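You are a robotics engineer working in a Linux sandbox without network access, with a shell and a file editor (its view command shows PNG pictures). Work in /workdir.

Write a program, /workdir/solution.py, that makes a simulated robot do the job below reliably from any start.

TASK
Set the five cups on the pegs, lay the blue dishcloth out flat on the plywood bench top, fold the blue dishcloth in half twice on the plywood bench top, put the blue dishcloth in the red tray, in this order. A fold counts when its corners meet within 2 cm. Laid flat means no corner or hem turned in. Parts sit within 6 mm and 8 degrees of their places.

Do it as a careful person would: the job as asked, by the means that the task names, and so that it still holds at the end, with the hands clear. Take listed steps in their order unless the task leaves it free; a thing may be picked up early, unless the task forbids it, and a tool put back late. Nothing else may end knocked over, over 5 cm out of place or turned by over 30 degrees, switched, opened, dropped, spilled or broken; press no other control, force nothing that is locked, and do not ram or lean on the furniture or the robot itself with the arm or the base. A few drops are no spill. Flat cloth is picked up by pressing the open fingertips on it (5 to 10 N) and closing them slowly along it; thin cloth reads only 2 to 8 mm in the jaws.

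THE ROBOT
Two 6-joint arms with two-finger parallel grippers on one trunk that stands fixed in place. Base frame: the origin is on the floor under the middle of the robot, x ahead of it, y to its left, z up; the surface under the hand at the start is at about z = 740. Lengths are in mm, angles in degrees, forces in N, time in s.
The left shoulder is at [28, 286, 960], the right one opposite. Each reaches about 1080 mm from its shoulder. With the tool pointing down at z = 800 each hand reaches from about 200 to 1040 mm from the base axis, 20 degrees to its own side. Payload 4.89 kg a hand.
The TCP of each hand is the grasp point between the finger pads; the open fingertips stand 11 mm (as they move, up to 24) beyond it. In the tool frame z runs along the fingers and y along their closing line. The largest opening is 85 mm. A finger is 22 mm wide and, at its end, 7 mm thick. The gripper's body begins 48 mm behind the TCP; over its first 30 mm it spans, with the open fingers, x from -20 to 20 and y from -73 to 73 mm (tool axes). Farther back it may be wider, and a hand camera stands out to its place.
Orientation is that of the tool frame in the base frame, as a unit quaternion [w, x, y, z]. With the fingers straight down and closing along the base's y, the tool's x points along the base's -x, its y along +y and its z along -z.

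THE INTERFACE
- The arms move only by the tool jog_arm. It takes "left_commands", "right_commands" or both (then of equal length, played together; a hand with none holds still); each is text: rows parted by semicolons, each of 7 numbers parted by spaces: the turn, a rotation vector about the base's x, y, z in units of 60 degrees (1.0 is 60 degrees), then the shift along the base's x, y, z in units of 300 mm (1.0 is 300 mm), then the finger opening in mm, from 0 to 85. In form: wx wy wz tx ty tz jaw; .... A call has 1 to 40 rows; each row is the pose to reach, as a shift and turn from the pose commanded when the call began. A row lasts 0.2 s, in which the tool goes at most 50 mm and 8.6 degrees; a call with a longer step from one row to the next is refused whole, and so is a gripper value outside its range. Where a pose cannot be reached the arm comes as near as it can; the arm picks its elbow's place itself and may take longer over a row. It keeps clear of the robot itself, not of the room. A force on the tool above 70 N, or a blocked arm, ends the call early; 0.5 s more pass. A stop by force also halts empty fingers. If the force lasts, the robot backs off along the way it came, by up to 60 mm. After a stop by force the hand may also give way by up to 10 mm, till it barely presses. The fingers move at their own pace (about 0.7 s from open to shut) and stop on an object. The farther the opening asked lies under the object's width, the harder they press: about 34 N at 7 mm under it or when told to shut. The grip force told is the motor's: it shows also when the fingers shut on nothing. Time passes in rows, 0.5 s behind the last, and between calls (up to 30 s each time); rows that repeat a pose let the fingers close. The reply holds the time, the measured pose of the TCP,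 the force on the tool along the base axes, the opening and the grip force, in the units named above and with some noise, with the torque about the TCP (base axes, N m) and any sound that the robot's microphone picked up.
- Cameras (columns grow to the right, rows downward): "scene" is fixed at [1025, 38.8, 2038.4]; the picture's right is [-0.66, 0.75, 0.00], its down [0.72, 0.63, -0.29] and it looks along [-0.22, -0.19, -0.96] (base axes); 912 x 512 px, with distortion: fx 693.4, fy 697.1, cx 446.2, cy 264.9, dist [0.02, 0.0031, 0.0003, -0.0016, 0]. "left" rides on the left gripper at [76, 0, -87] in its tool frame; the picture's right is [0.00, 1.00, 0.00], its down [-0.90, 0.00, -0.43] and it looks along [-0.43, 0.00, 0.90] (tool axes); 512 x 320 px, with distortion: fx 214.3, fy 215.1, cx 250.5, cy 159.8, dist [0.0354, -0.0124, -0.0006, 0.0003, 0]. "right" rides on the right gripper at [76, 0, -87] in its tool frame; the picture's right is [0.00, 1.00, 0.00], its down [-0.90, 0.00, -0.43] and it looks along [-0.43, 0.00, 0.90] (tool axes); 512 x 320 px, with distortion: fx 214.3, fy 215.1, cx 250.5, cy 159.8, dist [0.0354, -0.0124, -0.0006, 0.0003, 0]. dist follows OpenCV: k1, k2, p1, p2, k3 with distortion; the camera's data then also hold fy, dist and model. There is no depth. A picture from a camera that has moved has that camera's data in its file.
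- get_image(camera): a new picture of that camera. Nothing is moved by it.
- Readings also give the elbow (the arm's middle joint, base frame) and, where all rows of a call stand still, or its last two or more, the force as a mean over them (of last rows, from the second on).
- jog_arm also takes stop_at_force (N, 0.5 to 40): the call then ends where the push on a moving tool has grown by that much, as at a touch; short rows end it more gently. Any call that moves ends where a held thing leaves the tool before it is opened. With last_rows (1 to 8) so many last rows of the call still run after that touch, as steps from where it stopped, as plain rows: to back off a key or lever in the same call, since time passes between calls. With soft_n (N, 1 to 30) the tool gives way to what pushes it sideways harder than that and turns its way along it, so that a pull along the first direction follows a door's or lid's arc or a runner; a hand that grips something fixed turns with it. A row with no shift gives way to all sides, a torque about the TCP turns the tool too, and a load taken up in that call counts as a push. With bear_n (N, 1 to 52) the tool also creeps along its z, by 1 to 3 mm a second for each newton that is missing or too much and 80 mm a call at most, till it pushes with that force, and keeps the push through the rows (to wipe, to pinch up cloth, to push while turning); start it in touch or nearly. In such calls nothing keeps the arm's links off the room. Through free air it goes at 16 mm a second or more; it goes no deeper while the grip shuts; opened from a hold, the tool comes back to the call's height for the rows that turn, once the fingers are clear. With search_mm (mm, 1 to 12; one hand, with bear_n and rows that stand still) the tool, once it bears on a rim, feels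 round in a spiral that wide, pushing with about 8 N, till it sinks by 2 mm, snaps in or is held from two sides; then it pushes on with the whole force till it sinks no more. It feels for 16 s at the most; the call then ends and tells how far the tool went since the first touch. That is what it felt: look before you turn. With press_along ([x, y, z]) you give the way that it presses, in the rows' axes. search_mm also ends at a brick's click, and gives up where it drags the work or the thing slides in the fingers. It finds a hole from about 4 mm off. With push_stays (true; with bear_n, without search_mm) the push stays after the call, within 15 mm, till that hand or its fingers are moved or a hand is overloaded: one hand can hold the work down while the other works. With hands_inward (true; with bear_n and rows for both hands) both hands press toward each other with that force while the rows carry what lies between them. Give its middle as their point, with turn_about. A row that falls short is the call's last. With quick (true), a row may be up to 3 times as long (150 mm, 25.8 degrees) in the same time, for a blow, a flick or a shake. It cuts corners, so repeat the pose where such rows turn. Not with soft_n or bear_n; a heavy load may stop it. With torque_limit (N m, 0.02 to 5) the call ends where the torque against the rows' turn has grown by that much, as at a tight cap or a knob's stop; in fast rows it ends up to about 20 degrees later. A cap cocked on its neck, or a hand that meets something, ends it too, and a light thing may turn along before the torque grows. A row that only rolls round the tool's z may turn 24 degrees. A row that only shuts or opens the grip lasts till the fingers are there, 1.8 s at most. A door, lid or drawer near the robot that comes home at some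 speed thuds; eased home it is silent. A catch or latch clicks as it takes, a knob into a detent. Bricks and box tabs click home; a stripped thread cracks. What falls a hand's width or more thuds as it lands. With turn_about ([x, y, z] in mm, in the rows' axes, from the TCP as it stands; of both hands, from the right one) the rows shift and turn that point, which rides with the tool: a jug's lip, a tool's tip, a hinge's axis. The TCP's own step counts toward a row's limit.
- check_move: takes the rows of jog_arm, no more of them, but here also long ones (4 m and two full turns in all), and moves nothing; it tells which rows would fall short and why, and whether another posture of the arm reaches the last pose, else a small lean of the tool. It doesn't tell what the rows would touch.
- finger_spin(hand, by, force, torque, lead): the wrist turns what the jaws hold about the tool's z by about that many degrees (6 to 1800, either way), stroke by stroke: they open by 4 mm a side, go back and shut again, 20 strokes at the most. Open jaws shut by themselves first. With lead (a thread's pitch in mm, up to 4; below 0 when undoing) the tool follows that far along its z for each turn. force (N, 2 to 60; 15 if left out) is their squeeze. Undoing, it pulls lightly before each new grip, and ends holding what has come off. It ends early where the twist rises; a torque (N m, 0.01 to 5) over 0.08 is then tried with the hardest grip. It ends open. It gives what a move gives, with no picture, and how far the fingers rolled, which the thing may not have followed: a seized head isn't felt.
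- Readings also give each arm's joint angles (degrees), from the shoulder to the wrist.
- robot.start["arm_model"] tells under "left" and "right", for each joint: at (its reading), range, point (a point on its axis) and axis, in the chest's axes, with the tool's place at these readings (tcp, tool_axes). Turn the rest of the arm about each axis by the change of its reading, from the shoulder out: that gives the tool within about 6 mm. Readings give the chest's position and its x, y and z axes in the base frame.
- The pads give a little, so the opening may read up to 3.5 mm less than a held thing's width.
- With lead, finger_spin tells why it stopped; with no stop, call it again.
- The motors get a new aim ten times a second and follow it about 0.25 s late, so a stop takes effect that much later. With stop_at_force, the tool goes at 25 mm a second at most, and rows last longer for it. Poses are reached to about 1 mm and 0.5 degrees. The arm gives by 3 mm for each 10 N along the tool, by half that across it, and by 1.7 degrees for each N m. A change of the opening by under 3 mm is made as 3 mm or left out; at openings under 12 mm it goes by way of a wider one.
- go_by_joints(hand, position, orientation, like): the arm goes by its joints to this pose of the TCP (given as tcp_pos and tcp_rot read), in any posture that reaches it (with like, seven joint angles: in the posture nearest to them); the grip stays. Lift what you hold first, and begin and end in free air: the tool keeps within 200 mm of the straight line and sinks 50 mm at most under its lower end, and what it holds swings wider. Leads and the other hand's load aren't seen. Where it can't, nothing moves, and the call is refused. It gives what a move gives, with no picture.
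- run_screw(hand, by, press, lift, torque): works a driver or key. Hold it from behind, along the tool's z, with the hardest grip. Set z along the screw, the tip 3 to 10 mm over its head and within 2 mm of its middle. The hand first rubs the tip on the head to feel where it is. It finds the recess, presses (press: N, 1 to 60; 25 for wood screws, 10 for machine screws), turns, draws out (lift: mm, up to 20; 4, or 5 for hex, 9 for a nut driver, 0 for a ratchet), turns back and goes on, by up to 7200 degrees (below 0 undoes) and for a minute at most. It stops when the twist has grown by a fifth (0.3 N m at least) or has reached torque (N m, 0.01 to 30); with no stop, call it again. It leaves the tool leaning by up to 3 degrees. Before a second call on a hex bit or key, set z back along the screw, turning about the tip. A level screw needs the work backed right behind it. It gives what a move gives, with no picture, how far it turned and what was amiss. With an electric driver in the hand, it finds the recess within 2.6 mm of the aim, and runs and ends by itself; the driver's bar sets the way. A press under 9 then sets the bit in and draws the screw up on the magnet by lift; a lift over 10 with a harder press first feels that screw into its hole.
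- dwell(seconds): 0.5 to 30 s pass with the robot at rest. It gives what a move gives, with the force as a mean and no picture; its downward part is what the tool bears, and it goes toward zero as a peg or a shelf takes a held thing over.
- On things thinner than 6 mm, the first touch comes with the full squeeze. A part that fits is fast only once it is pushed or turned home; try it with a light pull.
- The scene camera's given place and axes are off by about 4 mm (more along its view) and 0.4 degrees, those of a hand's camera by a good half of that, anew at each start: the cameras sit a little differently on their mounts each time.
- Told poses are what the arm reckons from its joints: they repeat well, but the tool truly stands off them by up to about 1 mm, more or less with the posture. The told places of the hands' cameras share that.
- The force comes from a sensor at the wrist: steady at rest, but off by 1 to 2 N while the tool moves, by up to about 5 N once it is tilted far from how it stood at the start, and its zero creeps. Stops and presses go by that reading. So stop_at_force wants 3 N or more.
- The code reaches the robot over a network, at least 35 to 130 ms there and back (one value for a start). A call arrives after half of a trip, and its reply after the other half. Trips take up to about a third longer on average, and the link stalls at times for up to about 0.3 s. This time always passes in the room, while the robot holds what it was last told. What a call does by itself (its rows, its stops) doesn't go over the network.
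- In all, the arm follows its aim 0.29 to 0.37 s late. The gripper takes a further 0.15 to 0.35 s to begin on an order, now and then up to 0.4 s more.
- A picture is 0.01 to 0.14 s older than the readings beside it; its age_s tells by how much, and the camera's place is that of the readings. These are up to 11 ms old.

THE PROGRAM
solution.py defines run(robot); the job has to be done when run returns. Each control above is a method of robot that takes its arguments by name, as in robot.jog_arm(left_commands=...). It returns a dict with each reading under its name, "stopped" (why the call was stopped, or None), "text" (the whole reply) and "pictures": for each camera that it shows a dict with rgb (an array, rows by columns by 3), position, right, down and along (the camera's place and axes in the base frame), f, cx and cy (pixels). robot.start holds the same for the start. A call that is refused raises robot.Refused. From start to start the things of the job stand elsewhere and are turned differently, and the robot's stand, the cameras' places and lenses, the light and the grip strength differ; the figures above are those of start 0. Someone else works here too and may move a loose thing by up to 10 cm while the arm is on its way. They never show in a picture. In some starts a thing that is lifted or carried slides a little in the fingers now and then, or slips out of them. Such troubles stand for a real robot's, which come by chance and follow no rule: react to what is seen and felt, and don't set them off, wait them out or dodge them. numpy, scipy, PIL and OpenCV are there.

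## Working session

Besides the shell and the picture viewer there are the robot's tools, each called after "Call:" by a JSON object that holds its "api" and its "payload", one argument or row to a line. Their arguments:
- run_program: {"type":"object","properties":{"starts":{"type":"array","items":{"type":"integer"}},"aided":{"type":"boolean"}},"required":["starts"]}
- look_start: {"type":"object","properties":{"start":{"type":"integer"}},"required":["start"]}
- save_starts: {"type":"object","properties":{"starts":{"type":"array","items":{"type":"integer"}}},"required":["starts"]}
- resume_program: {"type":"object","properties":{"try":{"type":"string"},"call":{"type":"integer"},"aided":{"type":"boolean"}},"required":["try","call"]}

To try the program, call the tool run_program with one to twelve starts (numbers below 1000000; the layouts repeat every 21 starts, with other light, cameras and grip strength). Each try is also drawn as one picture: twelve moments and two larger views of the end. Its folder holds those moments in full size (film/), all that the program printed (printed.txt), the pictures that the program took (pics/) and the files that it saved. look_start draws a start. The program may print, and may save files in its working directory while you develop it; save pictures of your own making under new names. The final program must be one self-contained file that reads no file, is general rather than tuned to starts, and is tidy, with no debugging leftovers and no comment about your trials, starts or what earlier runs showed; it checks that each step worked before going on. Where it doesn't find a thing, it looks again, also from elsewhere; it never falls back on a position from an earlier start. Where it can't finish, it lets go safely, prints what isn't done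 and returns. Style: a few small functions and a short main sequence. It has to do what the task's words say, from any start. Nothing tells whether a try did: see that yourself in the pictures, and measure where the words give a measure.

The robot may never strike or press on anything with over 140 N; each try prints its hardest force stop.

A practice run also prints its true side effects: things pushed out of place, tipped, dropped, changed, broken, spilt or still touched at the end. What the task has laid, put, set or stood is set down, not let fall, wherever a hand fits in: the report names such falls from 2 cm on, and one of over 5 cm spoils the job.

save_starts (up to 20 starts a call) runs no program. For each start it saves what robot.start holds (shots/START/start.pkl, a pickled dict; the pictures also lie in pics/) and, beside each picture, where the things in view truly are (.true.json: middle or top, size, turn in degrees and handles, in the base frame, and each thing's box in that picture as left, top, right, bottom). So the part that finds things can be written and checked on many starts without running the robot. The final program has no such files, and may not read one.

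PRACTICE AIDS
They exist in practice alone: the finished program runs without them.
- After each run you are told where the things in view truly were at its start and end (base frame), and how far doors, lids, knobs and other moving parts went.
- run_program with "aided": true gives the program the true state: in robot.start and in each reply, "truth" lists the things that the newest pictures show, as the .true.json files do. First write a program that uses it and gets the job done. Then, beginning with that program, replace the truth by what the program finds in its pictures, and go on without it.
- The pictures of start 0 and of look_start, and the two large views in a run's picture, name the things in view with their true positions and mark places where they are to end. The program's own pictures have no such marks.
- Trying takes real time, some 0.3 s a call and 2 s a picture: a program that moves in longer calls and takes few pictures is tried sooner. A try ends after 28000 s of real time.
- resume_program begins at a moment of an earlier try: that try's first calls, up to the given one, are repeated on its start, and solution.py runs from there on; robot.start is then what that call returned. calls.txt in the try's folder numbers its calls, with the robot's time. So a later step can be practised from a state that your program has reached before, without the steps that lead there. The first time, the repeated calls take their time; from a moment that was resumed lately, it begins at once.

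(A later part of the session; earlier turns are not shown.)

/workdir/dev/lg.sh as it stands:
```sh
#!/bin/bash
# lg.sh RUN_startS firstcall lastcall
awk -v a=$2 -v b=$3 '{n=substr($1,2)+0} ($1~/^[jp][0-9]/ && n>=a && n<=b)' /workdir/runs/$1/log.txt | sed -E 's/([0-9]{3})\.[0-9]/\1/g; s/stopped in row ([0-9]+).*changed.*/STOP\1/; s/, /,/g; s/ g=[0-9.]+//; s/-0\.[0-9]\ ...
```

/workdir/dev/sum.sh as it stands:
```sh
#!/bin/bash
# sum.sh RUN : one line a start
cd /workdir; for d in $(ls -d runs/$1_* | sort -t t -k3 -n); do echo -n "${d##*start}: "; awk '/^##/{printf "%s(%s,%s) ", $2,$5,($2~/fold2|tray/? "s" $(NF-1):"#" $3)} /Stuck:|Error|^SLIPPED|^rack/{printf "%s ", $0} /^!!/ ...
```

```bash
cd /workdir; cat src/a_core.py src/e_handle.py src/z_main.py
```

```text
"""Sets the cups on their pegs, then spreads the dishcloth, folds it twice and puts it in the tray.

Places are in the base frame, in mm and degrees. A hand's pose is a vector of seven numbers: the
place of its fingertips (3), its yaw, its lean (2: where the fingers point, in degrees) and its opening.
"""
from itertools import chain

import cv2
import numpy as np
from scipy import ndimage, optimize
from scipy.spatial.transform import Rotation

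BENCH = 740.0
WORK_AREA = ((560, -780), (1190, 340))
WOOD_TINT = (0.14, 0, -0.24)    # the logarithms of the bench's red, green and blue over its green
TIP = 24.0                      # shut fingertips beyond the TCP
HANDS = ("left", "right")
ARM_AXIS = {"left": np.array([60.0, 420.0]), "right": np.array([60.0, -420.0])}
REST = {"left": (500, 230, 960), "right": (480, -560, 960)}


class Stuck(Exception):
    """A step could not be done."""


class Slipped(Exception):
    """A hand has missed the cloth or lost it."""


# ---------------------------------------------------------------- geometry

def norm(v):
    return float(np.linalg.norm(v))


def unit(v):
    return np.asarray(v, float) / max(norm(v), 1e-9)


def heading(degrees):
    return np.array([np.cos(np.radians(degrees)), np.sin(np.radians(degrees))])


def bearing(v):
    return float(np.degrees(np.arctan2(v[1], v[0])))


def left_of(v):
    return np.array([-v[1], v[0]])


def wrap(degrees, period=360, near=0):
    return near + (degrees - near + period / 2) % period - period / 2


def yaw_closing(direction, near=0):
    """The yaw nearest to `near` at which the fingers close along this direction."""
    return wrap(bearing(direction) - 90, 180, near)


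def turned(points, degrees):
    u = heading(degrees)
    return np.asarray(points, float) @ np.array([u, left_of(u)])


def pose(xy, height, yaw=0, lean=(0, 0), jaw=0):
    return np.array([xy[0], xy[1], BENCH + height, yaw, lean[0], lean[1], jaw], float)


def changed(p, shift=(0, 0), rise=0, jaw=None):
    return np.r_[p[:2] + shift, p[2] + rise, p[3:6], p[6] if jaw is None else jaw]


def leaning(lean):
    return Rotation.from_rotvec([lean[1], -lean[0], 0], degrees=True).as_matrix()


def axes(p):
    return leaning(p[4:6]) @ Rotation.from_euler("z", p[3], degrees=True).as_matrix() @ np.diag([-1.0, 1, -1])


def in_reach(hand, p):
    z = axes(p)[:, 2]
    wrist = p[:3] - (242 + TIP) * z - np.r_[ARM_AXIS[hand], 960]
    aside = np.degrees(np.arcsin(min(1, 134 / norm(wrist[:2]))))
    ahead = heading(bearing(wrist) + (aside if hand == "left" else -aside))
    wrist -= 100 * unit(np.cross(z, np.r_[left_of(ahead), 0]))
    return np.hypot(wrist[:2] @ ahead, wrist[2]) < 803


def reaching(hand, p, toward=None):
    """The pose, leant outward just as far as the arm needs to get there."""
    outward = unit(p[:2] - ARM_AXIS[hand]) if toward is None else toward
    p = p.copy()
    while not in_reach(hand, p) and p[4:6] @ outward < 60:
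        p[4:6] += outward
    return p


# ---------------------------------------------------------------- the robot

class Rig:
    """The robot, moved by poses."""

    def __init__(self, robot):
        self.robot, self.reading = robot, robot.start
        self.jaw = {hand: min(85.0, self.gap(hand)) for hand in ARM_AXIS}
        self.squint = dict.fromkeys(ARM_AXIS, 0.0)      # by how much each hand's camera sees things too near
        self.gains = {camera: white_balance(shot) for camera, shot in robot.start["pictures"].items()}

    def gap(self, hand):
        return self.reading[hand + "_finger_gap"]

    def tool(self, hand):
        w, x, y, z = self.reading[hand + "_tcp_rot"]
        return np.array(self.reading[hand + "_tcp_pos"]), Rotation.from_quat([x, y, z, w]).as_matrix()

    def holds(self, hand):
        return self.gap(hand) > self.jaw[hand] * 1.04 + 1

    def easy_yaw(self, hand):
        """The yaw at which the wrist is in the middle of its range."""
        return self.reading[hand + "_joint angles"][0]

    def pose(self, hand):
        tcp, frame = self.tool(hand)
        lean = unit(frame[:2, 2]) * np.degrees(np.arccos(np.clip(-frame[2, 2], -1, 1)))
        yaw = bearing(leaning(lean).T @ frame[:, 1]) - 90
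        return np.r_[tcp + TIP * frame[:, 2], wrap(yaw, 360, self.easy_yaw(hand)), lean, self.jaw[hand]]

    def text(self, hand, rows):
        tcp, frame = self.tool(hand)
        lines = []
        for p in rows:
            turn = Rotation.from_matrix(axes(p) @ frame.T).as_rotvec(degrees=True)
            shift = p[:3] - TIP * axes(p)[:, 2] - tcp
            lines.append(" ".join(f"{v:.5f}" for v in (*turn / 60, *shift / 300, np.clip(p[6], 0, 85))))
        return ";".join(lines)

    def play(self, rows, **options):
        """Plays one pose a row for each hand named; tells whether all were played."""
        for first in range(0, len(next(iter(rows.values()))), 40):
            part = {hand: poses[first:first + 40] for hand, poses in rows.items()}
            self.reading = self.robot.jog_arm(
                **{hand + "_commands": self.text(hand, poses) for hand, poses in part.items()}, **options)
            self.jaw.update({hand: poses[-1][6] for hand, poses in part.items()})
            if self.reading["stopped"]:
                return False
        return True

    def move(self, ways, step=40, **options):
        """Takes the hands together through their lists of poses, `step` mm a row."""
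        now = {hand: self.pose(hand) for hand in ways}
        rows = {hand: [] for hand in ways}
        for stage in zip(*ways.values()):
            goal = {hand: reaching(hand, p) for hand, p in zip(ways, stage)}
            count = max(max(norm(d[:3]) / step, (abs(d[3]) + norm(d[4:6])) / 7.5, 1)
                        for d in (goal[hand] - now[hand] for hand in ways))
            for hand in ways:
                now[hand][6] = goal[hand][6]
                rows[hand] += list(np.linspace(now[hand], goal[hand], int(np.ceil(count)) + 1)[1:])
            now = goal
        return self.play(rows, **options)

    def go(self, hand, *poses, **options):
        return self.move({hand: poses}, **options)

    def travel(self, hand, goal, *then, over=120):
        """Goes to the goal from above, at least `over` mm over the bench on the way."""
        now = self.pose(hand)
        way = [changed(p, rise=BENCH + over - p[2]) for p in (now, goal) if p[2] < BENCH + over - 3]
        if not self.go(hand, *way, goal, *then) and "left the tool" not in self.reading["stopped"]:
            raise Stuck(f"the {hand} hand was stopped on its way")

    def touch(self, hand, depth, force=3):
        """Lowers the hand by `depth` at most; tells whether it met something."""
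        return not self.go(hand, changed(self.pose(hand), rise=-depth), step=4, stop_at_force=force)

    def grip(self, jaw, *hands):
        self.play({hand: [changed(self.pose(hand), jaw=jaw)] * 2 for hand in hands})

    def rest(self, *hands):
        for hand in hands:
            if norm(self.pose(hand)[:3] - REST[hand]) > 20:
                self.travel(hand, pose(REST[hand], REST[hand][2] - BENCH, jaw=self.jaw[hand]))

    def picture(self, camera):
        shot = self.robot.get_image(camera=camera)["pictures"][camera]
        return Picture(shot, None if camera == "scene" else self.gap(camera), self.gains[camera])

    def look(self, hand, xy, height, yaw=0, jaw=85):
        """A picture of this place from `height` mm over it, or aslant where the arm is too short for that."""
        p = pose(xy, 0, yaw, -12 * heading(yaw), jaw)
        stand_off = axes(p).T @ [0, 0, height] - [76, 0, -87 - TIP]
        for _ in range(50):
            p[:3] = np.r_[xy, BENCH] + axes(p) @ stand_off
            if in_reach(hand, p):
                break
            p[4:6] += unit(xy - ARM_AXIS[hand])
        self.travel(hand, p, p, over=min(120, p[2] - BENCH))
        picture = self.picture(hand)
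        picture.eye[:2] += self.squint[hand] * heading(yaw)
        return picture


# ---------------------------------------------------------------- pictures

class Picture:
    """A camera's picture, with what the fingers hide marked as unseen."""

    def __init__(self, shot, gap=None, gains=1):
        self.shot, self.rgb = shot, np.clip(shot["rgb"] * gains, 0, 255).astype(np.uint8, order="C")
        self.eye = np.array(shot["position"], float)
        self.frame = np.array([shot["right"], shot["down"], shot["along"]], float)
        self.seen = np.ones(self.rgb.shape[:2], np.uint8)
        if gap is not None:
            row, column = np.indices(self.seen.shape)
            aside = np.abs(column - shot["cx"]) - gap * 0.85
            self.seen[(aside > -8) & (row > 172 + 0.55 * np.maximum(aside - 40, 0)) | (row > 290)] = 0
        self.seen[:2] = self.seen[:, :2] = self.seen[:, -2:] = 0

    def project(self, points):
        d = (np.asarray(points, float) - self.eye) @ self.frame.T
        depth = np.maximum(d[..., 2], 0.3 * np.hypot(d[..., 0], d[..., 1]))
        x, y = d[..., 0] / depth, d[..., 1] / depth
        k1, k2, p1, p2, k3 = self.shot["dist"]
        r = np.minimum(x * x + y * y, 2.5)
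        gain = 1 + r * (k1 + r * (k2 + r * k3))
        return np.stack([self.shot["cx"] + self.shot["f"] * (x * gain + 2 * p1 * x * y + p2 * (r + 2 * x * x)),
                         self.shot["cy"] + self.shot["fy"] * (y * gain + p1 * (r + 2 * y * y) + 2 * p2 * x * y)], -1)

    def plan(self, low, high, height=1, cell=1.0):
        return Plan([self], low, high, height, cell)

    def around(self, xy, radius, height=1, cell=1.0):
        return self.plan(np.subtract(xy, radius), np.add(xy, radius), height, cell)


def white_balance(shot):
    """The factors for red, green and blue that take a camera's colour cast away, judged by the bench's wood."""
    plan = Picture(shot).plan(*WORK_AREA, cell=4)
    lit = plan.seen & plan.on_bench & (plan.g > 4.4)
    return np.exp([np.clip(tint - np.median((channel - plan.g)[lit]), -0.25, 0.25) if lit.any() else 0
                   for tint, channel in zip(WOOD_TINT, (plan.r, plan.g, plan.b))])


class Plan:
    """Pictures redrawn as one top view of a level plane: rows run along x, columns along y."""

    def __init__(self, pictures, low, high, height=1, cell=1.0):
        self.low, self.cell = np.array(low, float), cell
        self.xy = np.stack(np.meshgrid(*[np.arange(a, b, cell) for a, b in zip(low, high)], indexing="ij"), -1)
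        points = np.dstack([self.xy, np.full(self.xy.shape[:2], BENCH + height)])
        self.rgb, nearest = np.zeros(points.shape, np.uint8), np.full(points.shape[:2], np.inf)
        for picture in pictures:
            pixels = picture.project(points).astype(np.float32)
            away = np.linalg.norm(points - picture.eye, axis=-1)
            better = (cv2.remap(picture.seen, pixels, None, cv2.INTER_NEAREST) > 0) & (away < nearest)
            self.rgb[better], nearest[better] = cv2.remap(picture.rgb, pixels, None, cv2.INTER_CUBIC)[better], away[better]
        self.seen, self.on_bench = np.isfinite(nearest), self.xy[..., 0] > WORK_AREA[0][0] + 28
        self.r, self.g, self.b = np.moveaxis(np.log(cv2.GaussianBlur(self.rgb.astype(np.float32), (0, 0), 0.8) + 6), 2, 0)
        self.wood = self.seen & (self.r - self.b > 0.2) & (self.r - self.b < 0.8) & (abs(self.r - self.g - 0.18) < 0.17)

    def at(self, layer, points):
        index = np.moveaxis((np.asarray(points) - self.low) / self.cell, -1, 0)
        return ndimage.map_coordinates(np.asarray(layer, np.float32), index, order=1)

    def blobs(self, mask, least):
        """The connected parts of at least `least` square mm, the largest first."""
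        labels, count = ndimage.label(mask)
        sizes = np.bincount(labels.ravel(), minlength=count + 1)[1:] * self.cell ** 2
        return [labels == k + 1 for k in np.argsort(-sizes) if sizes[k] >= least]

    def opened(self, mask, size):
        return cv2.morphologyEx(mask.astype(np.uint8), cv2.MORPH_OPEN, self.disc(size)) > 0

    def grown(self, mask, size):
        return cv2.dilate(mask.astype(np.uint8), self.disc(2 * size)) > 0

    def closed(self, mask, size):
        return cv2.morphologyEx(mask.astype(np.uint8), cv2.MORPH_CLOSE, self.disc(size)) > 0

    def disc(self, size):
        return cv2.getStructuringElement(cv2.MORPH_ELLIPSE, (int(size / self.cell) | 1,) * 2)

    def green(self):
        return self.seen & (self.g - self.r > 0.08) & (self.g - self.b > 0.16)

    def red(self):
        return self.seen & (self.r - self.g > 0.42) & (self.r - self.b > 0.42) & (self.g - self.b < 0.3)

    def paleness(self):
        """0 on the wood, 1 on what is white."""
        tint = self.r - self.b
        wood = np.median(tint[self.wood]) if self.wood.any() else 0.45
        bright = self.g > (np.median(self.g[self.wood]) if self.wood.any() else 5) - 0.6
        return np.clip((wood - tint - 0.08) / 0.2, 0, 1) * (tint > -0.25) * bright * self.seen



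# ---------------------------------------------------------------- handling the cloth

SIDEWAYS = {"left": 1, "right": -1}


def slide(rig, *way):
    """Presses the open right hand lightly on the cloth and takes it through the (place, yaw) pairs."""
    at, yaw = way[0]
    rig.travel("right", pose(at, 65, yaw, jaw=70), pose(at, 20, yaw, jaw=70), over=90)
    rig.touch("right", 40)
    height = rig.pose("right")[2] - BENCH
    rig.go("right", *[pose(xy, height, yaw, jaw=70) for xy, yaw in way[1:]], step=12, bear_n=4, press_along=DOWN.tolist())
    rig.go("right", changed(rig.pose("right"), rise=30), changed(rig.pose("right"), rise=80), step=25)


def shift(rig, lane, cloth, by, turn=0):
    """Slides the cloth by so much and turns it about its middle, pulling near its leading edge."""
    def moved(xy):
        return cloth.middle + by + turned(xy - cloth.middle, turn)

    way = unit(by)
    depth = ndimage.distance_transform_edt(cloth.mask)[cloth.mask] * cloth.plan.cell
    spots = cloth.points[depth > min(55, 0.85 * depth.max())]
    ashore = np.minimum(spots[:, 0], moved(spots)[:, 0]) - lane.edge - 18 - 35 * abs(way[1])
    ahead, aside = turned(spots - cloth.middle, -bearing(way)).T
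    lever = np.clip(-np.radians(turn) * cloth.points.var(0).sum() / (norm(by) + 10), -30, 30)
    at = spots[np.argmax(ahead - 2 * abs(aside - lever) + 9 * np.minimum(ashore, 0))]
    yaw = yaw_closing(left_of(way), -turn / 2)
    round_the_rack = [((at[0], moved(at)[1]), yaw + turn)] if by[0] < -60 and by[1] < -10 else []
    slide(rig, (at, yaw), *round_the_rack, (moved(at), yaw + turn))


def pull_ashore(rig, lane, cloth):
    """Slides what hangs over the edge onto the bench."""
    for _ in range(3):
        if cloth.farthest(TO_ROBOT)[0] > lane.edge + 2:
            break
        by = np.array([np.clip(lane.edge + SIDE + 20 - cloth.farthest(-TO_ROBOT)[0], 45, 110), 0])
        shift(rig, lane, cloth, by)
        cloth = survey(rig, cloth.middle + 0.7 * by)
    return cloth


def stage(rig, lane, cloth, front=Cloth.square_front, slack=3, aside=0):
    """Slides the cloth into the corner between the bench's edge and the drainer, this side to the robot."""
    for _ in range(4):
        turn = wrap(180 - bearing(front(cloth)))
        points = cloth.middle + turned(cloth.outline - cloth.middle, turn)
        by = np.array([lane.edge + 22 - points[:, 0].min(), lane.left - aside - points[:, 1].max()])
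        if abs(turn) < slack and -20 < by[0] < 14 and abs(by[1] - 3) < 13:
            break
        if norm(by) < 3 * abs(turn) < 60:
            by[0] += 3 * abs(turn)
        shift(rig, lane, cloth, by, turn)
        cloth = pull_ashore(rig, lane, survey(rig, cloth.middle + by))
    return cloth


def both(rig, *stages, step=25):
    """Takes both hands through pairs of poses; tells whether they got there."""
    return rig.move(dict(zip(HANDS, zip(*stages))), step=step)


def carry(rig, *stages, step=25):
    """Takes the cloth along through pairs of poses."""
    if not (both(rig, *stages, step=step) and all(map(rig.holds, HANDS))):
        raise Slipped


def let_go(rig, back=0, rise=0):
    """Opens both hands a little, draws them so far back and lifts them."""
    held = [changed(rig.pose(hand), jaw=22) for hand in HANDS]
    both(rig, *[[changed(p, rise=rise) for p in held]] * 4)
    both(rig, [changed(p, -back * unit(p[4:6]), rise + 5) for p in held],
         [changed(p, -1.3 * back * unit(p[4:6]), 70) for p in held], step=12)
    rig.rest("left")


def left_reach(y, height):
    """How far out the left hand gets at this y."""
    return next((x for x in range(900, 600, -5)
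                 if in_reach("left", pose((x, y), height, 0, 50 * unit(np.array([x, y]) - ARM_AXIS["left"])))), 600)


def lay_down(rig, lane):
    """Draws whatever the hands still hold onto the lane and lets go of it."""
    now = [rig.pose(hand) for hand in HANDS]
    y = min(now[0][1], lane.left)
    by = np.array([min(left_reach(y, 55), lane.edge + SIDE + 10), y]) - now[0][:2]
    if by[1] < -30 and any(map(rig.holds, HANDS)):
        both(rig, *[[changed(p, share * by, BENCH + 260 - p[2]) for p in now] for share in (0, 1)])
    for _ in range(2):
        if not any(map(rig.holds, HANDS)) or both(rig, [changed(p, by, BENCH + 55 - p[2]) for p in now], step=15):
            break
    let_go(rig)


def attempt(action, rig, lane, *details):
    """Does something to the cloth, laying it down if it slips; gives the cloth as it then lies."""
    try:
        place = action(rig, lane, *details)
    except Slipped:
        log('SLIPPED', action.__name__, rig.robot.n, rig.gap('left'), rig.gap('right'))  # dev
        place = lay_down(rig, lane)
    return survey(rig, lane.middle if place is None else place)


# ---------------------------------------------------------------- the job

STEPS = ("setting the cups on the pegs", "laying the dishcloth out flat", "the first fold", "the second fold",
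         "putting the dishcloth in the tray")


def steps_done(rig, lane, cloth, tried, notch):
    """How many of the steps tried so far stand, by the cloth's look."""
    in_lane = cloth.middle[1] < lane.left
    S(rig, cloth, ('', '', 'flat', 'fold1', 'fold2', 'tray')[tried])  # dev
    if tried >= 4 and is_folded(cloth, SIDE / 2, notch):
        return 4 if in_lane else 5 if is_in_tray(rig, cloth) else 1
    if tried >= 3 and is_folded(cloth, SIDE, notch) and in_lane:
        return 3
    return 2 if tried == 2 else 1


def cloth_steps(rig, lane):
    """Takes the cloth through its steps, going back where one has come undone; yields how many steps stand."""
    cloth, done = survey(rig), 1
    for notch in np.linspace(6.3, 9, 28):       # the longer it takes, the less fussy about the corners
        cloth = (spread, fold_once, fold_again, stow)[done - 1](rig, lane, cloth)
        done = steps_done(rig, lane, cloth, done + 1, notch)
        yield done
        if done == len(STEPS):
            return


def tidy_up(rig, home):
    """Lets go of whatever is held, brings the drainer home if it was moved and takes the hands away."""
    for hand in filter(rig.holds, HANDS):
        put_down(rig, hand)
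    rig.rest(*HANDS)
    if home is not None:
        rack = set_cups(rig, search(rig, find_rack, "drainer"))
        if norm(slide_rack(rig, rack, home[:2])[:2] - home[:2]) > 25:
            print("Not done: putting the drainer back.")
        rig.rest(*HANDS)


def run(robot):
    rig, home, done = Rig(robot), None, 0
    try:
        home = set_cups(rig, search(rig, find_rack, "drainer"))
        done = 1
        for done in cloth_steps(rig, Lane(rig, home)):
            pass
    except (Stuck, robot.Refused) as trouble:
        print(f"Stopped: {trouble}.")
    try:
        tidy_up(rig, home)
    except (Stuck, robot.Refused) as trouble:
        print(f"Could not tidy up: {trouble}.")
    print("Not done: " + ", ".join(STEPS[done:]) + "." if done < len(STEPS) else "Done.")
```

```bash
cd /workdir; cat src/f_hem.py src/g_spread.py
```

```text
# ---------------------------------------------------------------- holding the cloth by its hem

REACH_IN = 9                    # how near the fingertips come to the bench's edge


def slanted(hand, xy, height, turn, tilt, jaw=0):
    """A pose with one finger over the other, pointing across a near corner; the place is that of the lower fingertip."""
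    azimuth = turn - 45 * SIDEWAYS[hand]
    forward, upward = jaw / 2 * heading(tilt)
    return pose(xy + forward * heading(azimuth), height + upward, azimuth + 90 * SIDEWAYS[hand], tilt * heading(azimuth), jaw)


def overhang(rig, lane, cloth, length):
    """Slides the near end so far over the bench's edge; gives its corners, each seen from straight above."""
    turn = wrap(180 - bearing(cloth.square_front()))
    near = cloth.middle + turned(cloth.corners()[:2] - cloth.middle, turn)
    by = np.array([lane.edge - length - near[:, 0].mean(), 0])
    shift(rig, lane, cloth, by, turn)
    views = [Cloth(rig.look("right", corner + (8, 0), 170).around(corner, 90)) for corner in near + by]
    return np.array([view.ends(TO_ROBOT)[k] if view.found else (lane.edge, 0) for k, view in enumerate(views)])


def nip(rig, grips):
    """Takes the overhanging corners by their faces; tells whether both are held."""
    def stages(*steps):
        return [[slanted(hand, xy - back * heading(-45 * SIDEWAYS[hand]), height, 0, tilt, jaw) for hand, xy in zip(HANDS, grips)]
                for back, height, tilt, jaw in steps]

    for hand, above in zip(HANDS, *stages((60, 85, 40, 62))):
        rig.travel(hand, above, over=100)
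    both(rig, *stages((58, 10, 55, 62), (45, -34, 68, 62)))
    both(rig, *stages((-3, -34, 68, 62), (-3, -12, 68, 62), (-2, -5, 68, 56), (-1, 0, 68, 46)), step=12)
    both(rig, *stages(*[(0, 1, 68, jaw) for jaw in (36, 26, 16, 0, 0, 0, 0)]))
    if all(rig.holds(hand) and rig.gap(hand) < 14 for hand in HANDS):
        return True
    rig.grip(46, *HANDS)
    both(rig, *stages((45, -5, 68, 46), (60, 85, 40, 46)), step=12)
    rig.rest("left")
    return False


class Hem:
    """The cloth's near end, held at its corners by both hands."""

    def __init__(self, rig, lane, cloth, least):
        self.rig, self.edge = rig, lane.edge
        for length in (least, least + 3, least + 6):
            corners = overhang(rig, lane, cloth, length)
            grips = np.c_[[lane.edge - REACH_IN] * 2, corners[:, 1] + np.array([-1, 1]) * (length - 4)]
            seen = lane.edge - corners[:, 0]
            bites = np.maximum(seen, (seen + length) / 2) - REACH_IN        # a corner that droops looks shorter than it is
            self.y, self.width = corners[:, 1].mean(), norm(corners[0] - corners[1])
            self.offsets = np.c_[bites, grips[:, 1] - self.y]
            log('corners', corners.ravel(), 'bite', self.offsets[:, 0], CORN(rig))  # dev
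            if seen.min() > least - 12 and nip(rig, grips):
                MID(rig); log('nipped', rig.gap('left'), rig.gap('right'), CORN(rig))  # dev
                return
            cloth = stage(rig, lane, pull_ashore(rig, lane, survey(rig, cloth.middle)))
        raise Slipped

    def at(self, middle, height, tilt, turn=0):
        """The poses that hold the hem's middle at this place."""
        return [slanted(hand, middle + turned(offset - (0, SIDEWAYS[hand]), turn), height, turn, tilt)
                for hand, offset in zip(HANDS, self.offsets)]

    def carry(self, *way, step=25):
        """Takes the hem so far out from the bench's edge, so high and with the fingers so tilted."""
        limit = left_reach(self.y + self.offsets[0, 1], 120)
        carry(self.rig, *[self.at(np.array([min(self.edge + out, limit), self.y]), height, tilt)
                          for out, height, tilt in way], step=step)


# ---------------------------------------------------------------- spreading the cloth

def is_heap(cloth):
    return cloth.area < 0.45 * SIDE ** 2


def is_open(cloth, short=21):
    return sides_of(cloth.corners()).min() > SIDE - short and cloth.area > 0.92 * SIDE ** 2


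def is_flat(cloth):
    return is_open(cloth, 13) and cloth.shortfalls().max() < 7


def has_straight_hem(cloth):
    return sides_of(cloth.corners())[0] > SIDE - 13 and cloth.shortfalls()[:2].max() < 8 and cloth.area > 0.6 * SIDE ** 2


def is_curled(rig, corner):
    """Whether a corner curls up so far that it looks rounded from straight above."""
    view = Cloth(rig.look("right", corner, 170).around(corner, 90))
    log('curl', corner, (np.linalg.norm(view.points - view.farthest(corner - view.middle), axis=1) < 18).sum(), CORN(rig))  # dev
    return view.found and (np.linalg.norm(view.points - view.farthest(corner - view.middle), axis=1) < 18).sum() > 365


def pinch_spot(cloth, tip, inward, deeper):
    """The place nearest to this tip at which both fingers stand on the cloth."""
    way, fingers = unit(heading(inward) + unit(cloth.middle - tip)), 23 * heading(inward + 90)
    spots = [tip + depth * way for depth in range(16, 60, 2)]
    return next((xy for xy in spots if cloth.plan.at(cloth.mask, [xy + fingers, xy - fingers]).min() > 0.5), spots[-1]) + deeper * way


def corner_grips(cloth, side, deeper=0):
    """Where the left and the right hand pinch the two corners of this side, and the way inward from each."""
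    tips = sorted(cloth.ends(side), key=lambda tip: tip[0] - tip[1])
    inward = bearing(tips[0] - ARM_AXIS["left"]), bearing(tips[1] - tips[0]) + (135 if side is TO_ROBOT else -135)
    return [pinch_spot(cloth, tip, way, deeper) for tip, way in zip(tips, inward)], inward


def has_room(left, right):
    """Whether the hands get to these two places without meeting each other."""
    farther, leftward = right - left
    return left[0] < left_reach(left[1], 0) - 25 and (leftward < -88 or farther > 160 and leftward < 50)


def side_to_draw(cloth):
    """The side to hang the cloth by; None if neither has room for both hands."""
    long_left = not is_heap(cloth) and np.subtract(*cloth.ends(TO_LEFT))[0] > 190
    sides = (TO_LEFT, TO_ROBOT) if long_left else (TO_ROBOT, TO_LEFT)
    return next((side for side in sides if has_room(*corner_grips(cloth, side, 3)[0])), None)


def pinch(rig, **poses):
    """Pinches up the cloth with the hands named, all at once; tells whether each holds some."""
    rig.rest("right")
    for hand, p in poses.items():
        p = reaching(hand, changed(p, jaw=40))
        rig.travel(hand, changed(p, rise=80), changed(p, rise=20))
        rig.touch(hand, 34)
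    down = {hand: rig.pose(hand) for hand in poses}
    middle = np.mean([p[:2] for p in down.values()], axis=0)
    rig.play({hand: [changed(p, slack * unit(middle - p[:2]), jaw=jaw)
                     for slack, jaw in ((0, 40), (3, 40), (6, 40), (6, 20), (6, 0), (6, 0))] for hand, p in down.items()},
             bear_n=7, press_along=DOWN.tolist())
    rig.move({hand: [changed(rig.pose(hand), rise=12)] for hand in poses}, step=6)
    return all(map(rig.holds, poses))


def fetch(rig, lane, cloth):
    """Lifts the cloth from where it has got to and draws it out along the lane."""
    S(rig, cloth, 'fetch')  # dev
    depth = ndimage.distance_transform_edt(cloth.mask)[cloth.mask] * cloth.plan.cell
    spots = cloth.points[depth > min(28, 0.8 * depth.max())]
    clear = spots[abs(spots[:, 0] - lane.rack[0]) > 55]
    spot = min(clear if len(clear) else spots, key=lambda xy: xy[0] + xy[1])
    rig.rest("left")
    if pinch(rig, right=pose(spot, 15, 45)):
        near, far = lane.middle + (-70, 0), lane.middle + (170, 0)
        rig.go("right", pose(spot, 400, 45), pose(near, 400, 45), pose(near, 270, 45), pose(far, 30, 45), step=25)
    rig.grip(40, "right")
    rig.go("right", changed(rig.pose("right"), rise=70))


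def draw_over_edge(rig, lane, cloth, side, deeper):
    """Pinches the two corners of one side, hangs the cloth before the bench and draws it over the edge onto the top."""
    grips, inward = corner_grips(cloth, side, deeper)
    yaws = inward[0] + (0 if side is TO_ROBOT else 180), wrap(inward[1], 180, 45)
    span, angle = norm(grips[1] - grips[0]) - 20, bearing(grips[1] - grips[0])
    S(rig, cloth, 'near' if side is TO_ROBOT else 'left', grips)  # dev

    def at(out, height, share=1):
        left, turn = np.array([lane.edge + out, lane.left - 25]), share * (-90 - angle)
        return (pose(left, height, yaws[0] + turn, (15, -20)),
                pose(left + span * heading(angle + turn), height, yaws[1] + turn))

    if not pinch(rig, left=pose(grips[0], 0, yaws[0], 22 * heading(inward[0])), right=pose(grips[1], 0, yaws[1])):
        return let_go(rig)
    carry(rig, at(grips[0][0] - lane.edge, 110, 0), at(45, 290, 0.5), at(45, 300))
    rig.go("right", changed(rig.pose("right"), (0, span - 300)), step=2.5, stop_at_force=3)
    span = rig.pose("left")[1] - rig.pose("right")[1] - 8
    carry(rig, at(45, 300))
    carry(rig, at(-60, 290), at(-60, 60), *[at(-60, 56)] * 4)
    carry(rig, at(60, 56), step=15)
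    lay_down(rig, lane)


def smooth(rig, lane, cloth):
    """Hangs the cloth by its near hem and lays it down toward the robot, which leaves no pleats as a pinch does."""
    S(rig, cloth, 'face')  # dev
    hem = Hem(rig, lane, cloth, 19)
    hem.carry((-10, 40, 55), (60, 110, 40), (130, 230, 35), *[(205, 305, 40)] * 7)
    hem.carry((205, 284, 40), (150, 258, 40), (40, 150, 40), (-50, 50, 50), (-85, 5, 55), step=15)
    let_go(rig, 30)


def brush_corners(rig, lane, cloth):
    """Strokes outward over each corner with the shut fingers, which turns out what is turned in."""
    S(rig, cloth, 'brush')  # dev
    for corner in cloth.corners():
        out = unit(corner - cloth.middle)
        start, yaw = corner - 80 * out, yaw_closing(out)
        rig.travel("right", pose(start, 14, yaw), over=65)
        rig.touch("right", 18)
        height = min(rig.pose("right")[2] - BENCH, 2) + 2.5
        rig.go("right", pose(start, height, yaw), pose(corner + 8 * out, height, yaw), step=10)


def spread(rig, lane, cloth):
    """Hangs the cloth up and draws it out, by one side after another, till it lies flat."""
    smoothed = laid = 0
    for count in range(70):
        if (cloth.points[:, 1] > lane.left + 40).mean() > 0.25 or count % 7 == 6 and cloth.area < 0.6 * SIDE ** 2:
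            cloth = attempt(fetch, rig, lane, cloth)
            continue
        cloth = pull_ashore(rig, lane, cloth)
        if is_heap(cloth):
            cloth = stage(rig, lane, cloth, Cloth.striped_side, 30)
        else:
            cloth = stage(rig, lane, cloth, slack=4 if has_straight_hem(cloth) else 12)
        if is_open(cloth):
            cloth = attempt(brush_corners, rig, lane, cloth)
            [is_curled(rig, corner) for corner in cloth.corners()[(2 if is_flat(cloth) else 0):]]  # dev
        if is_flat(cloth):
            laid += 1
            if laid > 4 or not any(is_curled(rig, corner) for corner in cloth.corners()[:2]):
                return cloth
        smoothed = smoothed + 1 if has_straight_hem(cloth) and not is_flat(cloth) and smoothed < 2 else 0
        if smoothed:
            cloth = attempt(smooth, rig, lane, cloth)
        elif (side := side_to_draw(cloth)) is not None:
            cloth = attempt(draw_over_edge, rig, lane, cloth, side, 3 * (count % 3 == 2))
        else:
            cloth = attempt(fetch, rig, lane, cloth)
    raise Stuck("the dishcloth would not lie flat")
```

```bash
cd /workdir; cat src/d_see.py src/h_fold.py src/i_tray.py src/j_lane.py
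```

```text
# ---------------------------------------------------------------- seeing the cloth

SIDE = 292                      # the dishcloth's length and width
TO_ROBOT, TO_LEFT = np.array([-1.0, 0]), np.array([0, 1.0])


class Cloth:
    """The dishcloth as a plan shows it."""

    def __init__(self, plan):
        self.plan = plan
        coloured = plan.opened(plan.seen & (plan.b - plan.r > 0.12) & (plan.b - plan.g > 0.06) & (plan.b > 3.3), 2)
        pale = plan.opened((plan.paleness() > 0.5) & ~plan.green() & ~coloured, 5)
        stripes = pale & (plan.closed(coloured, 15) | plan.grown(coloured, 13) & plan.on_bench)
        parts = plan.blobs(plan.opened(plan.closed(coloured | stripes, 7), 5), 1500)
        deep_blue = (plan.b - plan.r > 0.6) & (plan.g - plan.r > 0.3)
        self.mask = max(parts, key=lambda part: (part & deep_blue).sum(), default=np.zeros_like(pale))
        self.found = (self.mask & deep_blue).sum() * plan.cell ** 2 > 800
        if self.found:
            self.mask = ndimage.binary_fill_holes(self.mask)
            self.white = self.mask & plan.opened((plan.g > np.median(plan.g[self.mask]) + 0.2) & (plan.b - plan.r < 0.45), 4)
            self.white &= plan.grown(pale, 4) | ~plan.grown(~self.mask, 4)
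            self.points, self.outline = plan.xy[self.mask], plan.xy[self.mask & ~ndimage.binary_erosion(self.mask)]
            self.middle, self.area = self.points.mean(0), len(self.points) * plan.cell ** 2
            self.cut = plan.xy[self.mask & plan.grown(~plan.seen, 6)]
            self.turn = wrap(cv2.minAreaRect(self.outline.astype(np.float32))[2], 90)

    def farthest(self, direction):
        return self.outline[np.argmax(self.outline @ direction)]

    def ends(self, side):
        """The outline's two tips on this side: the left and the right one, as seen from there."""
        return [self.farthest(side + sign * left_of(side)) for sign in (-1, 1)]

    def corners(self):
        """Where the outline's four edges would meet: near left, near right, far right, far left."""
        tips = np.array([self.farthest(heading(self.turn + angle)) for angle in (135, 225, 315, 45)])
        return np.array([crossing(self.edge(tip, tips[k - 1]), self.edge(tip, tips[k - 3])) for k, tip in enumerate(tips)])

    def edge(self, tip, toward):
        """The straight line along the outline from one tip toward the next: a point and a direction."""
        along, aside = turned(self.outline - tip, -bearing(toward - tip)).T
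        stretch = self.outline[(along > 28) & (along < min(130, 0.8 * norm(toward - tip))) & (abs(aside) < 30)]
        if len(stretch) < 10:
            return tip, unit(toward - tip)
        line = cv2.fitLine(stretch.astype(np.float32), cv2.DIST_L1, 0, 0.01, 0.01).ravel()
        return line[2:], line[:2]

    def shortfalls(self):
        """How far the outline stays from each of its corners."""
        return np.array([np.linalg.norm(self.outline - corner, axis=1).min() for corner in self.corners()])

    def square_front(self):
        """The way that the near edge faces."""
        a, b, c, d = self.corners()
        return 2 * left_of(a - b) + (a - d) + (b - c)

    def striped_side(self):
        """The side on which the longest white stripe lies."""
        stripes = self.plan.blobs(self.plan.closed(self.white, 10), 150)
        if not stripes:
            return TO_ROBOT
        points = max((self.plan.xy[stripe] for stripe in stripes), key=lambda points: len(points) * points.std(0).sum())
        across = np.linalg.eigh(np.cov(points.T))[1][:, 0]
        return across * np.sign((points.mean(0) - self.middle) @ across)


def crossing(first, second):
    steps = np.linalg.lstsq(np.c_[first[1], -second[1]], second[0] - first[0], rcond=0.05)[0]
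    return first[0] + steps[0] * first[1]


def sides_of(corners):
    return np.linalg.norm(corners - np.roll(corners, -1, 0), axis=1)


def cloth_place(picture):
    cloth = Cloth(picture.plan((480, -860), (1190, 340), 5, 3))
    return cloth.middle if cloth.found else None


def survey(rig, xy=None, height=300):
    """The whole cloth, seen by the right hand from as many places as that takes."""
    for _ in range(3):
        xy = search(rig, cloth_place, "dishcloth") if xy is None else xy
        pictures, aim = [], xy + 40 * TO_ROBOT
        for _ in range(4):
            pictures.append(rig.look("right", aim, height))
            cloth = Cloth(Plan(pictures, xy - 330, xy + 330, 3, 1.5))
            if not cloth.found:
                break
            if not len(cloth.cut):
                return cloth
            aim = max(cloth.cut, key=lambda point: min(norm(point - picture.eye[:2]) for picture in pictures))
            aim = (aim + 2 * np.median(cloth.cut[np.linalg.norm(cloth.cut - aim, axis=1) < 200], axis=0)) / 3
        xy = None
    raise Stuck("the dishcloth could not be seen whole")


# ---------------------------------------------------------------- folding

def edge_picture(rig, hand, edge):
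    """A hand's picture, with the camera's place put right by where it shows the bench's edge."""
    picture = rig.picture(hand)
    seen = find_edge(picture.plan((edge - 16, picture.eye[1] - 70), (edge + 16, picture.eye[1] + 70), 0))
    if seen is not None:
        picture.eye[0] += edge - seen
    return picture


def fold(rig, lane, cloth, jut, thickness, spare=(0, 0)):
    """Hangs the cloth by its near corners, draws its lower half over the edge and lays the upper half back on it."""
    hem = Hem(rig, lane, cloth, jut)
    hem.carry((-10, 40, 55), (60, 110, 40), (100, 230, 35), (50, 310, 35), (-55, 310, 35), *[(-55, 205, 35)] * 4)
    hem.carry((40, 205, 35), (140, 172, 35), (210, 122, 35), (137, 108, 35), (105, 88, 35), step=15)
    lower = Cloth(Plan([edge_picture(rig, hand, lane.edge) for hand in HANDS],
                       (lane.edge - 30, hem.y - 230), (lane.edge + 130, hem.y + 230), thickness))
    if not lower.found or abs(norm(np.subtract(*lower.ends(TO_ROBOT))) - hem.width) > 40:
        raise Slipped
    log('bottom', *lower.ends(TO_ROBOT), CORN(rig))  # dev
    left, right = lower.ends(TO_ROBOT) - np.outer(spare, TO_ROBOT)
    middle, turn = (left + right) / 2, np.clip(bearing(left - right) - 90, -15, 15)
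    both(rig, *[hem.at(middle + out * heading(turn), height + thickness, tilt, turn)
                for out, height, tilt in ((48, 62, 45), (10, 22, 55), (0, 13, 55))], step=10)
    MID(rig); log('held', CORN(rig))  # dev
    let_go(rig, 30, 9)
    return middle + (70, 0)


def swing(rig, lane, strip):
    """Turns the strip, which lies across, about its left end till it points away from the robot."""
    pivot = strip.middle + 72 * heading(strip.turn + 90)
    way = [(pivot + min(1, 3 * share) * np.array([18, -38]) + 182 * heading(angle), angle)
           for share, angle in zip(np.linspace(0, 1, 13), np.linspace(strip.turn - 90, 0, 13))]
    slide(rig, *way, (way[-1][0] + (35, 0), 0))
    return pivot + (110, -38)


def lies_across(strip):
    near, right = sides_of(strip.corners())[:2]
    return near > right


def is_folded(cloth, length, notch=9):
    """Whether the layers cover each other in a rectangle of this length, with no deeper notch at a corner."""
    sides = np.array([SIDE / 2, SIDE / 2, length, length])
    excess = np.sort(sides_of(cloth.corners())) - sides
    return ((abs(excess - 2) < 8 + 0.025 * sides).all() and cloth.shortfalls().max() < notch
            and cloth.area > 0.93 * length * SIDE / 2)


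def fold_once(rig, lane, cloth):
    return attempt(fold, rig, lane, stage(rig, lane, cloth, slack=4), 19, 2, (-2, 3))


def fold_again(rig, lane, strip):
    for _ in range(3):
        if lies_across(strip):
            strip = attempt(swing, rig, lane, strip)
    strip = stage(rig, lane, pull_ashore(rig, lane, strip), slack=4, aside=12)
    S(rig, strip, 'swung')  # dev
    return attempt(fold, rig, lane, strip, 21, 7) if is_folded(strip, SIDE) and not lies_across(strip) else strip


# ---------------------------------------------------------------- the tray

def inspect_tray(rig):
    """The tray's place, seen from close by."""
    tray = search(rig, find_tray, "tray")
    close = find_tray(rig.look("right", tray[:2] + 30 * TO_ROBOT, 300))
    return tray if close is None else close


def lay_in_tray(rig, lane, packet):
    """Hangs the packet by its near corners, lands its far side in the tray and lays it down toward the robot."""
    tray = inspect_tray(rig)
    hem = Hem(rig, lane, stage(rig, lane, survey(rig, packet.middle), slack=6), 24)

    def over_tray(*way):
        return [hem.at(placed([out, 0], tray), height, tilt, tray[2]) for out, height, tilt in way]

    hem.carry((-10, 40, 55), (60, 120, 40), (130, 220, 35))
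    carry(rig, *over_tray((62, 214, 35), *[(62, 154, 35)] * 6))
    both(rig, *over_tray((62, 132, 35), (32, 104, 35), (-47, 49, 40), (-69, 24, 42)), step=10)
    let_go(rig, 26, 12)
    return tray[:2]


def stow(rig, lane, packet):
    return attempt(lay_in_tray, rig, lane, packet)


def is_in_tray(rig, cloth):
    tray = inspect_tray(rig)
    return abs(turned(cloth.corners() - tray[:2], -tray[2])).max() < TRAY / 2 - 3


# ---------------------------------------------------------------- room for the cloth

def feel_edge(rig, x, y):
    """The x of the bench's near edge: seen from over this place, then felt with the fingers' side."""
    looks = (rig.look("right", np.array([x - back, y - aside]), 200) for back, aside in ((0, 0), (40, 90), (-50, -70)))
    plans = (picture.plan(picture.eye[:2] - (200, 120), picture.eye[:2] + (30, 120), 0) for picture in looks)
    seen = next((edge for edge in map(find_edge, plans) if edge is not None), None)
    if seen is None:
        raise Stuck("the bench's edge was not found")
    rig.travel("right", pose((seen - 45, y), 40), pose((seen - 45, y), -10), pose((seen - 24, y), -10))
    rig.go("right", pose((seen + 2, y), -10), step=1.5, stop_at_force=3)
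    felt = rig.pose("right")[0] + 11
    rig.go("right", pose((seen - 30, y), -10), pose((seen - 30, y), 120))
    log('edge', round(seen, 1), round(felt, 1))  # dev
    if abs(felt - seen) < 9:
        rig.squint["right"] += felt - seen
        return felt
    return seen


def free_run(rig, rack, way):
    """How far the bench is clear beyond the drainer's end on this side."""
    end = max(placed([(-RACK[0] / 2, 0), (RACK[0] / 2, 0)], rack), key=lambda xy: xy @ way)
    plan = rig.look("right", end + 60 * way, 240).around(end, 260, 0)
    ahead, aside = np.moveaxis(turned(plan.xy - end, -bearing(way)), -1, 0)
    things = plan.opened(plan.seen & ~plan.wood, 9) & (abs(aside) < RACK[1] / 2 + 8) & (ahead > 14)
    return ahead[things].min(initial=260) - 12


def slide_rack(rig, rack, goal):
    """Grips the drainer across its board and slides it toward the goal, as far as the bench is clear; gives its place."""
    for _ in range(3):
        way = unit(goal - rack[:2])
        run = norm(goal - rack[:2])
        if run < 10 or (run := min(run, free_run(rig, rack, way))) < 10:
            break
        log('rack', rack, way * run)  # dev
        yaw = seating_yaw("right", rack)
        rig.travel("right", pose(rack[:2], 60, yaw, jaw=78), pose(rack[:2], 12, yaw, jaw=78))
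        if rig.touch("right", 32) and rig.pose("right")[2] < BENCH:
            rig.go("right", changed(rig.pose("right"), rise=7))
            rig.grip(RACK[1] - 9, "right")
            rig.go("right", changed(rig.pose("right"), run * way, 1), step=5, stop_at_force=15)
            rig.grip(78, "right")
        rig.go("right", changed(rig.pose("right"), rise=85))
        rack, _ = inspect_rack(rig, "right", np.r_[rig.pose("right")[:2], rack[2]])
    return rack


class Lane:
    """The free stretch of bench to the right of the drainer and the tray, where the cloth is worked on."""

    LEFT_HAND_LIMIT = -320      # the left hand is too short for a lane that begins farther right

    def __init__(self, rig, rack):
        def right_end(place):
            return placed(box_outline(RACK), place)[:, 1].min()

        tray_end = search(rig, find_tray, "tray")[1] - TRAY / 2 - 5
        if right_end(rack) < self.LEFT_HAND_LIMIT:
            rack = slide_rack(rig, rack, rack[:2] + (0, self.LEFT_HAND_LIMIT + 40 - right_end(rack)))
        self.rack, self.left = rack, min(right_end(rack), tray_end) - 24
        self.edge = feel_edge(rig, rack[0] - 80, self.left - 110)
        self.middle = np.array([self.edge + 130, self.left - SIDE / 2])
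```

```bash
cd /workdir; dev/sum.sh 054 | cut -c1-900; echo; dev/lg.sh 054_start125 836 850 200
```

```text
117: near(0.32,#88) near(0.61,#116) near(0.6,#130) left(0.6,#158) left(0.72,#186) left(0.8,#214) left(0.89,#242) brush(0.98,#270) flat(0.98,#294) fold1(0.52,#329) swung(0.51,#341) fold2(0.27,s16) tray(0.27,s16) t=933
118: near(0.29,#86) near(0.31,#114) left(0.8,#143) left(0.88,#163) left(0.78,#191) left(0.85,#211) brush(0.96,#239) flat(0.97,#265) fold1(0.51,#300) swung(0.51,#312) fold2(0.26,s10) tray(0.25,s8) t=851
119: near(0.41,#93) face(0.78,#121) brush(0.98,#154) flat(0.98,#178) fold1(0.51,#213) swung(0.5,#225) fold2(0.27,s7) tray(0.25,s10) t=606
120: near(0.33,#90) near(0.49,#118) left(0.73,#154) brush(0.96,#190) face(0.97,#214) brush(1.0,#245) flat(1.0,#269) fold1(0.51,#296) swung(0.52,#308) fold2(0.26,s10) tray(0.25,s13) t=820
121: near(0.24,#101) left(0.64,#121) left(0.8,#157) brush(0.98,#203) flat(0.99,#227) fold1(0.51,#254) swung(0.5,#266) fold2(0.26,s11) tray(0.27,s12) t=714
122: rack [ 712.  -233.7   89.5] [ 0. 56.] near(0.33,#109) near(0.47,#137) left(0.64,#157) left(0.83,#185) brush(0.98,#221) flat(0.98,#245) fold1(0.51,#272) swung(0.51,#286) fold2(0.26,s15) near(0.27,#319) near(0.45,#371) face(0.83,#407) brush(1.0,#440) flat(1.0,#464) fold1(0.52,#499) swung(0.52,#511) fold2(0.28,s19) near(0.27,#544) near(0.24,#570) left(0.6,#600) left(0.82,#638) brush(0.98,#676) flat(0.97,#700) fold1(0.5,#757) swung(0.52,#769) fold2(0.26,s19) tray(0.27,s18) rack [ 714.  -178.    89.5] [ -2.  -55.7] t=1859
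123: near(0.41,#112) near(0.57,#140) left(0.71,#168) left(0.7,#190) left(0.79,#228) brush(0.98,#256) flat(0.98,#282) fold1(0.53,#317) swung(0.53,#329) fold2(0.27,s17) tray(0.27,s19) t=838
124: near(0.38,#102) near(0.5,#130) near(0.46,#144) SLIPPED draw_over_edge 152 2.8 1.0 near(0.36,#192) fetch(0.37,#254) near(0.29,#273) fetch(0.58,#293) near(0.3,#313) left(0.59,#333) left(0.74,#361) left(0.79,#389) SLIPPED draw_over_edge 397 0.0 3.5 near(0.29,#419) face(0.86,#455) brush(0.97,#528) face(0.98,#552) brush(0.98,#601) left(0.97,#625) brush(0.98,#661) face(0.99,#685) brush(0.98,#740) flat(0.99,#764) fold1(0.51,#799) swung(0.5,#811) fold2(0.26,s17) tray(0.26,s13) t=1858
125: near(0.27,#86) left(0.47,#116) left(0.77,#136) SLIPPED draw_over_edge 144 0.3 2.7 near(0.44,#174) near(0.52,#218) near(0.49,#232) left(0.61,#260) left(0.75,#288) brush(0.94,#316) face(0.92,#342) face(0.93,#413) left(0.92,#446) face(0.92,#468) face(0.92,#501) left(0.95,#534) SLIPPED draw_over_edge 542 3.2 0.0 near(0.3,#564) brush(0.97,#600) face(0.98,#624) brush(0.97,#679) left(0.98,#703) brush(0.95,#723) left(0.98,#747) brush(0.98,#769) left(0.98,#793) brush(0.95,#813) left(0.96,#837) SLIPPED draw_over_edge 845 0.0 0.9 t=1865
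126: rack [ 711.5 -206.    91. ] [ 0.  63.9] near(0.33,#103) near(0.44,#139) near(0.45,#167) left(0.64,#187) face(0.83,#215) brush(1.0,#256) face(1.0,#280) brush(1.0,#321) left(0.99,#347) brush(0.99,#369) face(0.99,#395) brush(1.0,#436) face(0.97,#462) brush(1.0,#503) left(1.0,#529) brush(1.0,#551) face(1.0,#575) brush(0.99,#608) face(1.0,#632) brush(1.0,#673) left(0.99,#697) SLIPPED draw_over_edge 705 0.0 3.0 fetch(0.4,#713) near(0.27,#763) near(0.39,#799) left(0.82,#820) face(0.82,#840) brush(0.98,#881) left(0.98,#905) brush(0.97,#933) flat(0.97,#957) fold1(0.5,#1006) swung(0.51,#1018) fold2(0.27,s29) tray(0.27,s29) rack [ 711.  -142.    91.1] [  0.5 -64. ] t=2412

j836 t=1797 r [973,-255,823] gap=85.2 
p837 right
j838 t=1801 r [479,-559,983] gap=85.2 
j839 t=1806 l [668,-254,782] gap=40.0 
j840 t=1808 l [668,-254,770] gap=40.0 STOP5
j841 t=1812 r [920,-268,784] gap=39.6 
j842 t=1814 r [920,-268,764] gap=40.0 F=[0,0,1.6] STOP7
j843 t=1822 l [674,-255,767] gap=2.4 F=[1.0,0,7.1] 
j843 t=1822 r [914,-268,765] gap=2.0 F=[-2.3,-1.0,8.0] 
j844 t=1823 l [675,-254,775] gap=2.0 F=[1.1,0,-1.3] 
j844 t=1823 r [914,-268,773] gap=2.0 
j845 t=1828 l [616,-291,1062] gap=0.0 F=[0,0,-1.1] stopped in row 23 (left hand): the held thing left the tool; the comma
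j845 t=1828 r [622,-525,1063] gap=0.9 stopped in row 23 (left hand): the held thing left the tool; the comma
j846 t=1830 l [616,-291,1062] gap=21.9 F=[1.0,0,-1.2] 
j846 t=1830 r [623,-525,1063] gap=21.6 
j847 t=1832 l [616,-291,1131] gap=21.9 F=[0,0,-1.0] 
j847 t=1832 r [622,-525,1133] gap=21.6 
j848 t=1836 l [500,230,983] gap=21.9 F=[1.2,0,0] 
j849 t=1838 r [723,-420,939] gap=85.2 
p850 right
```

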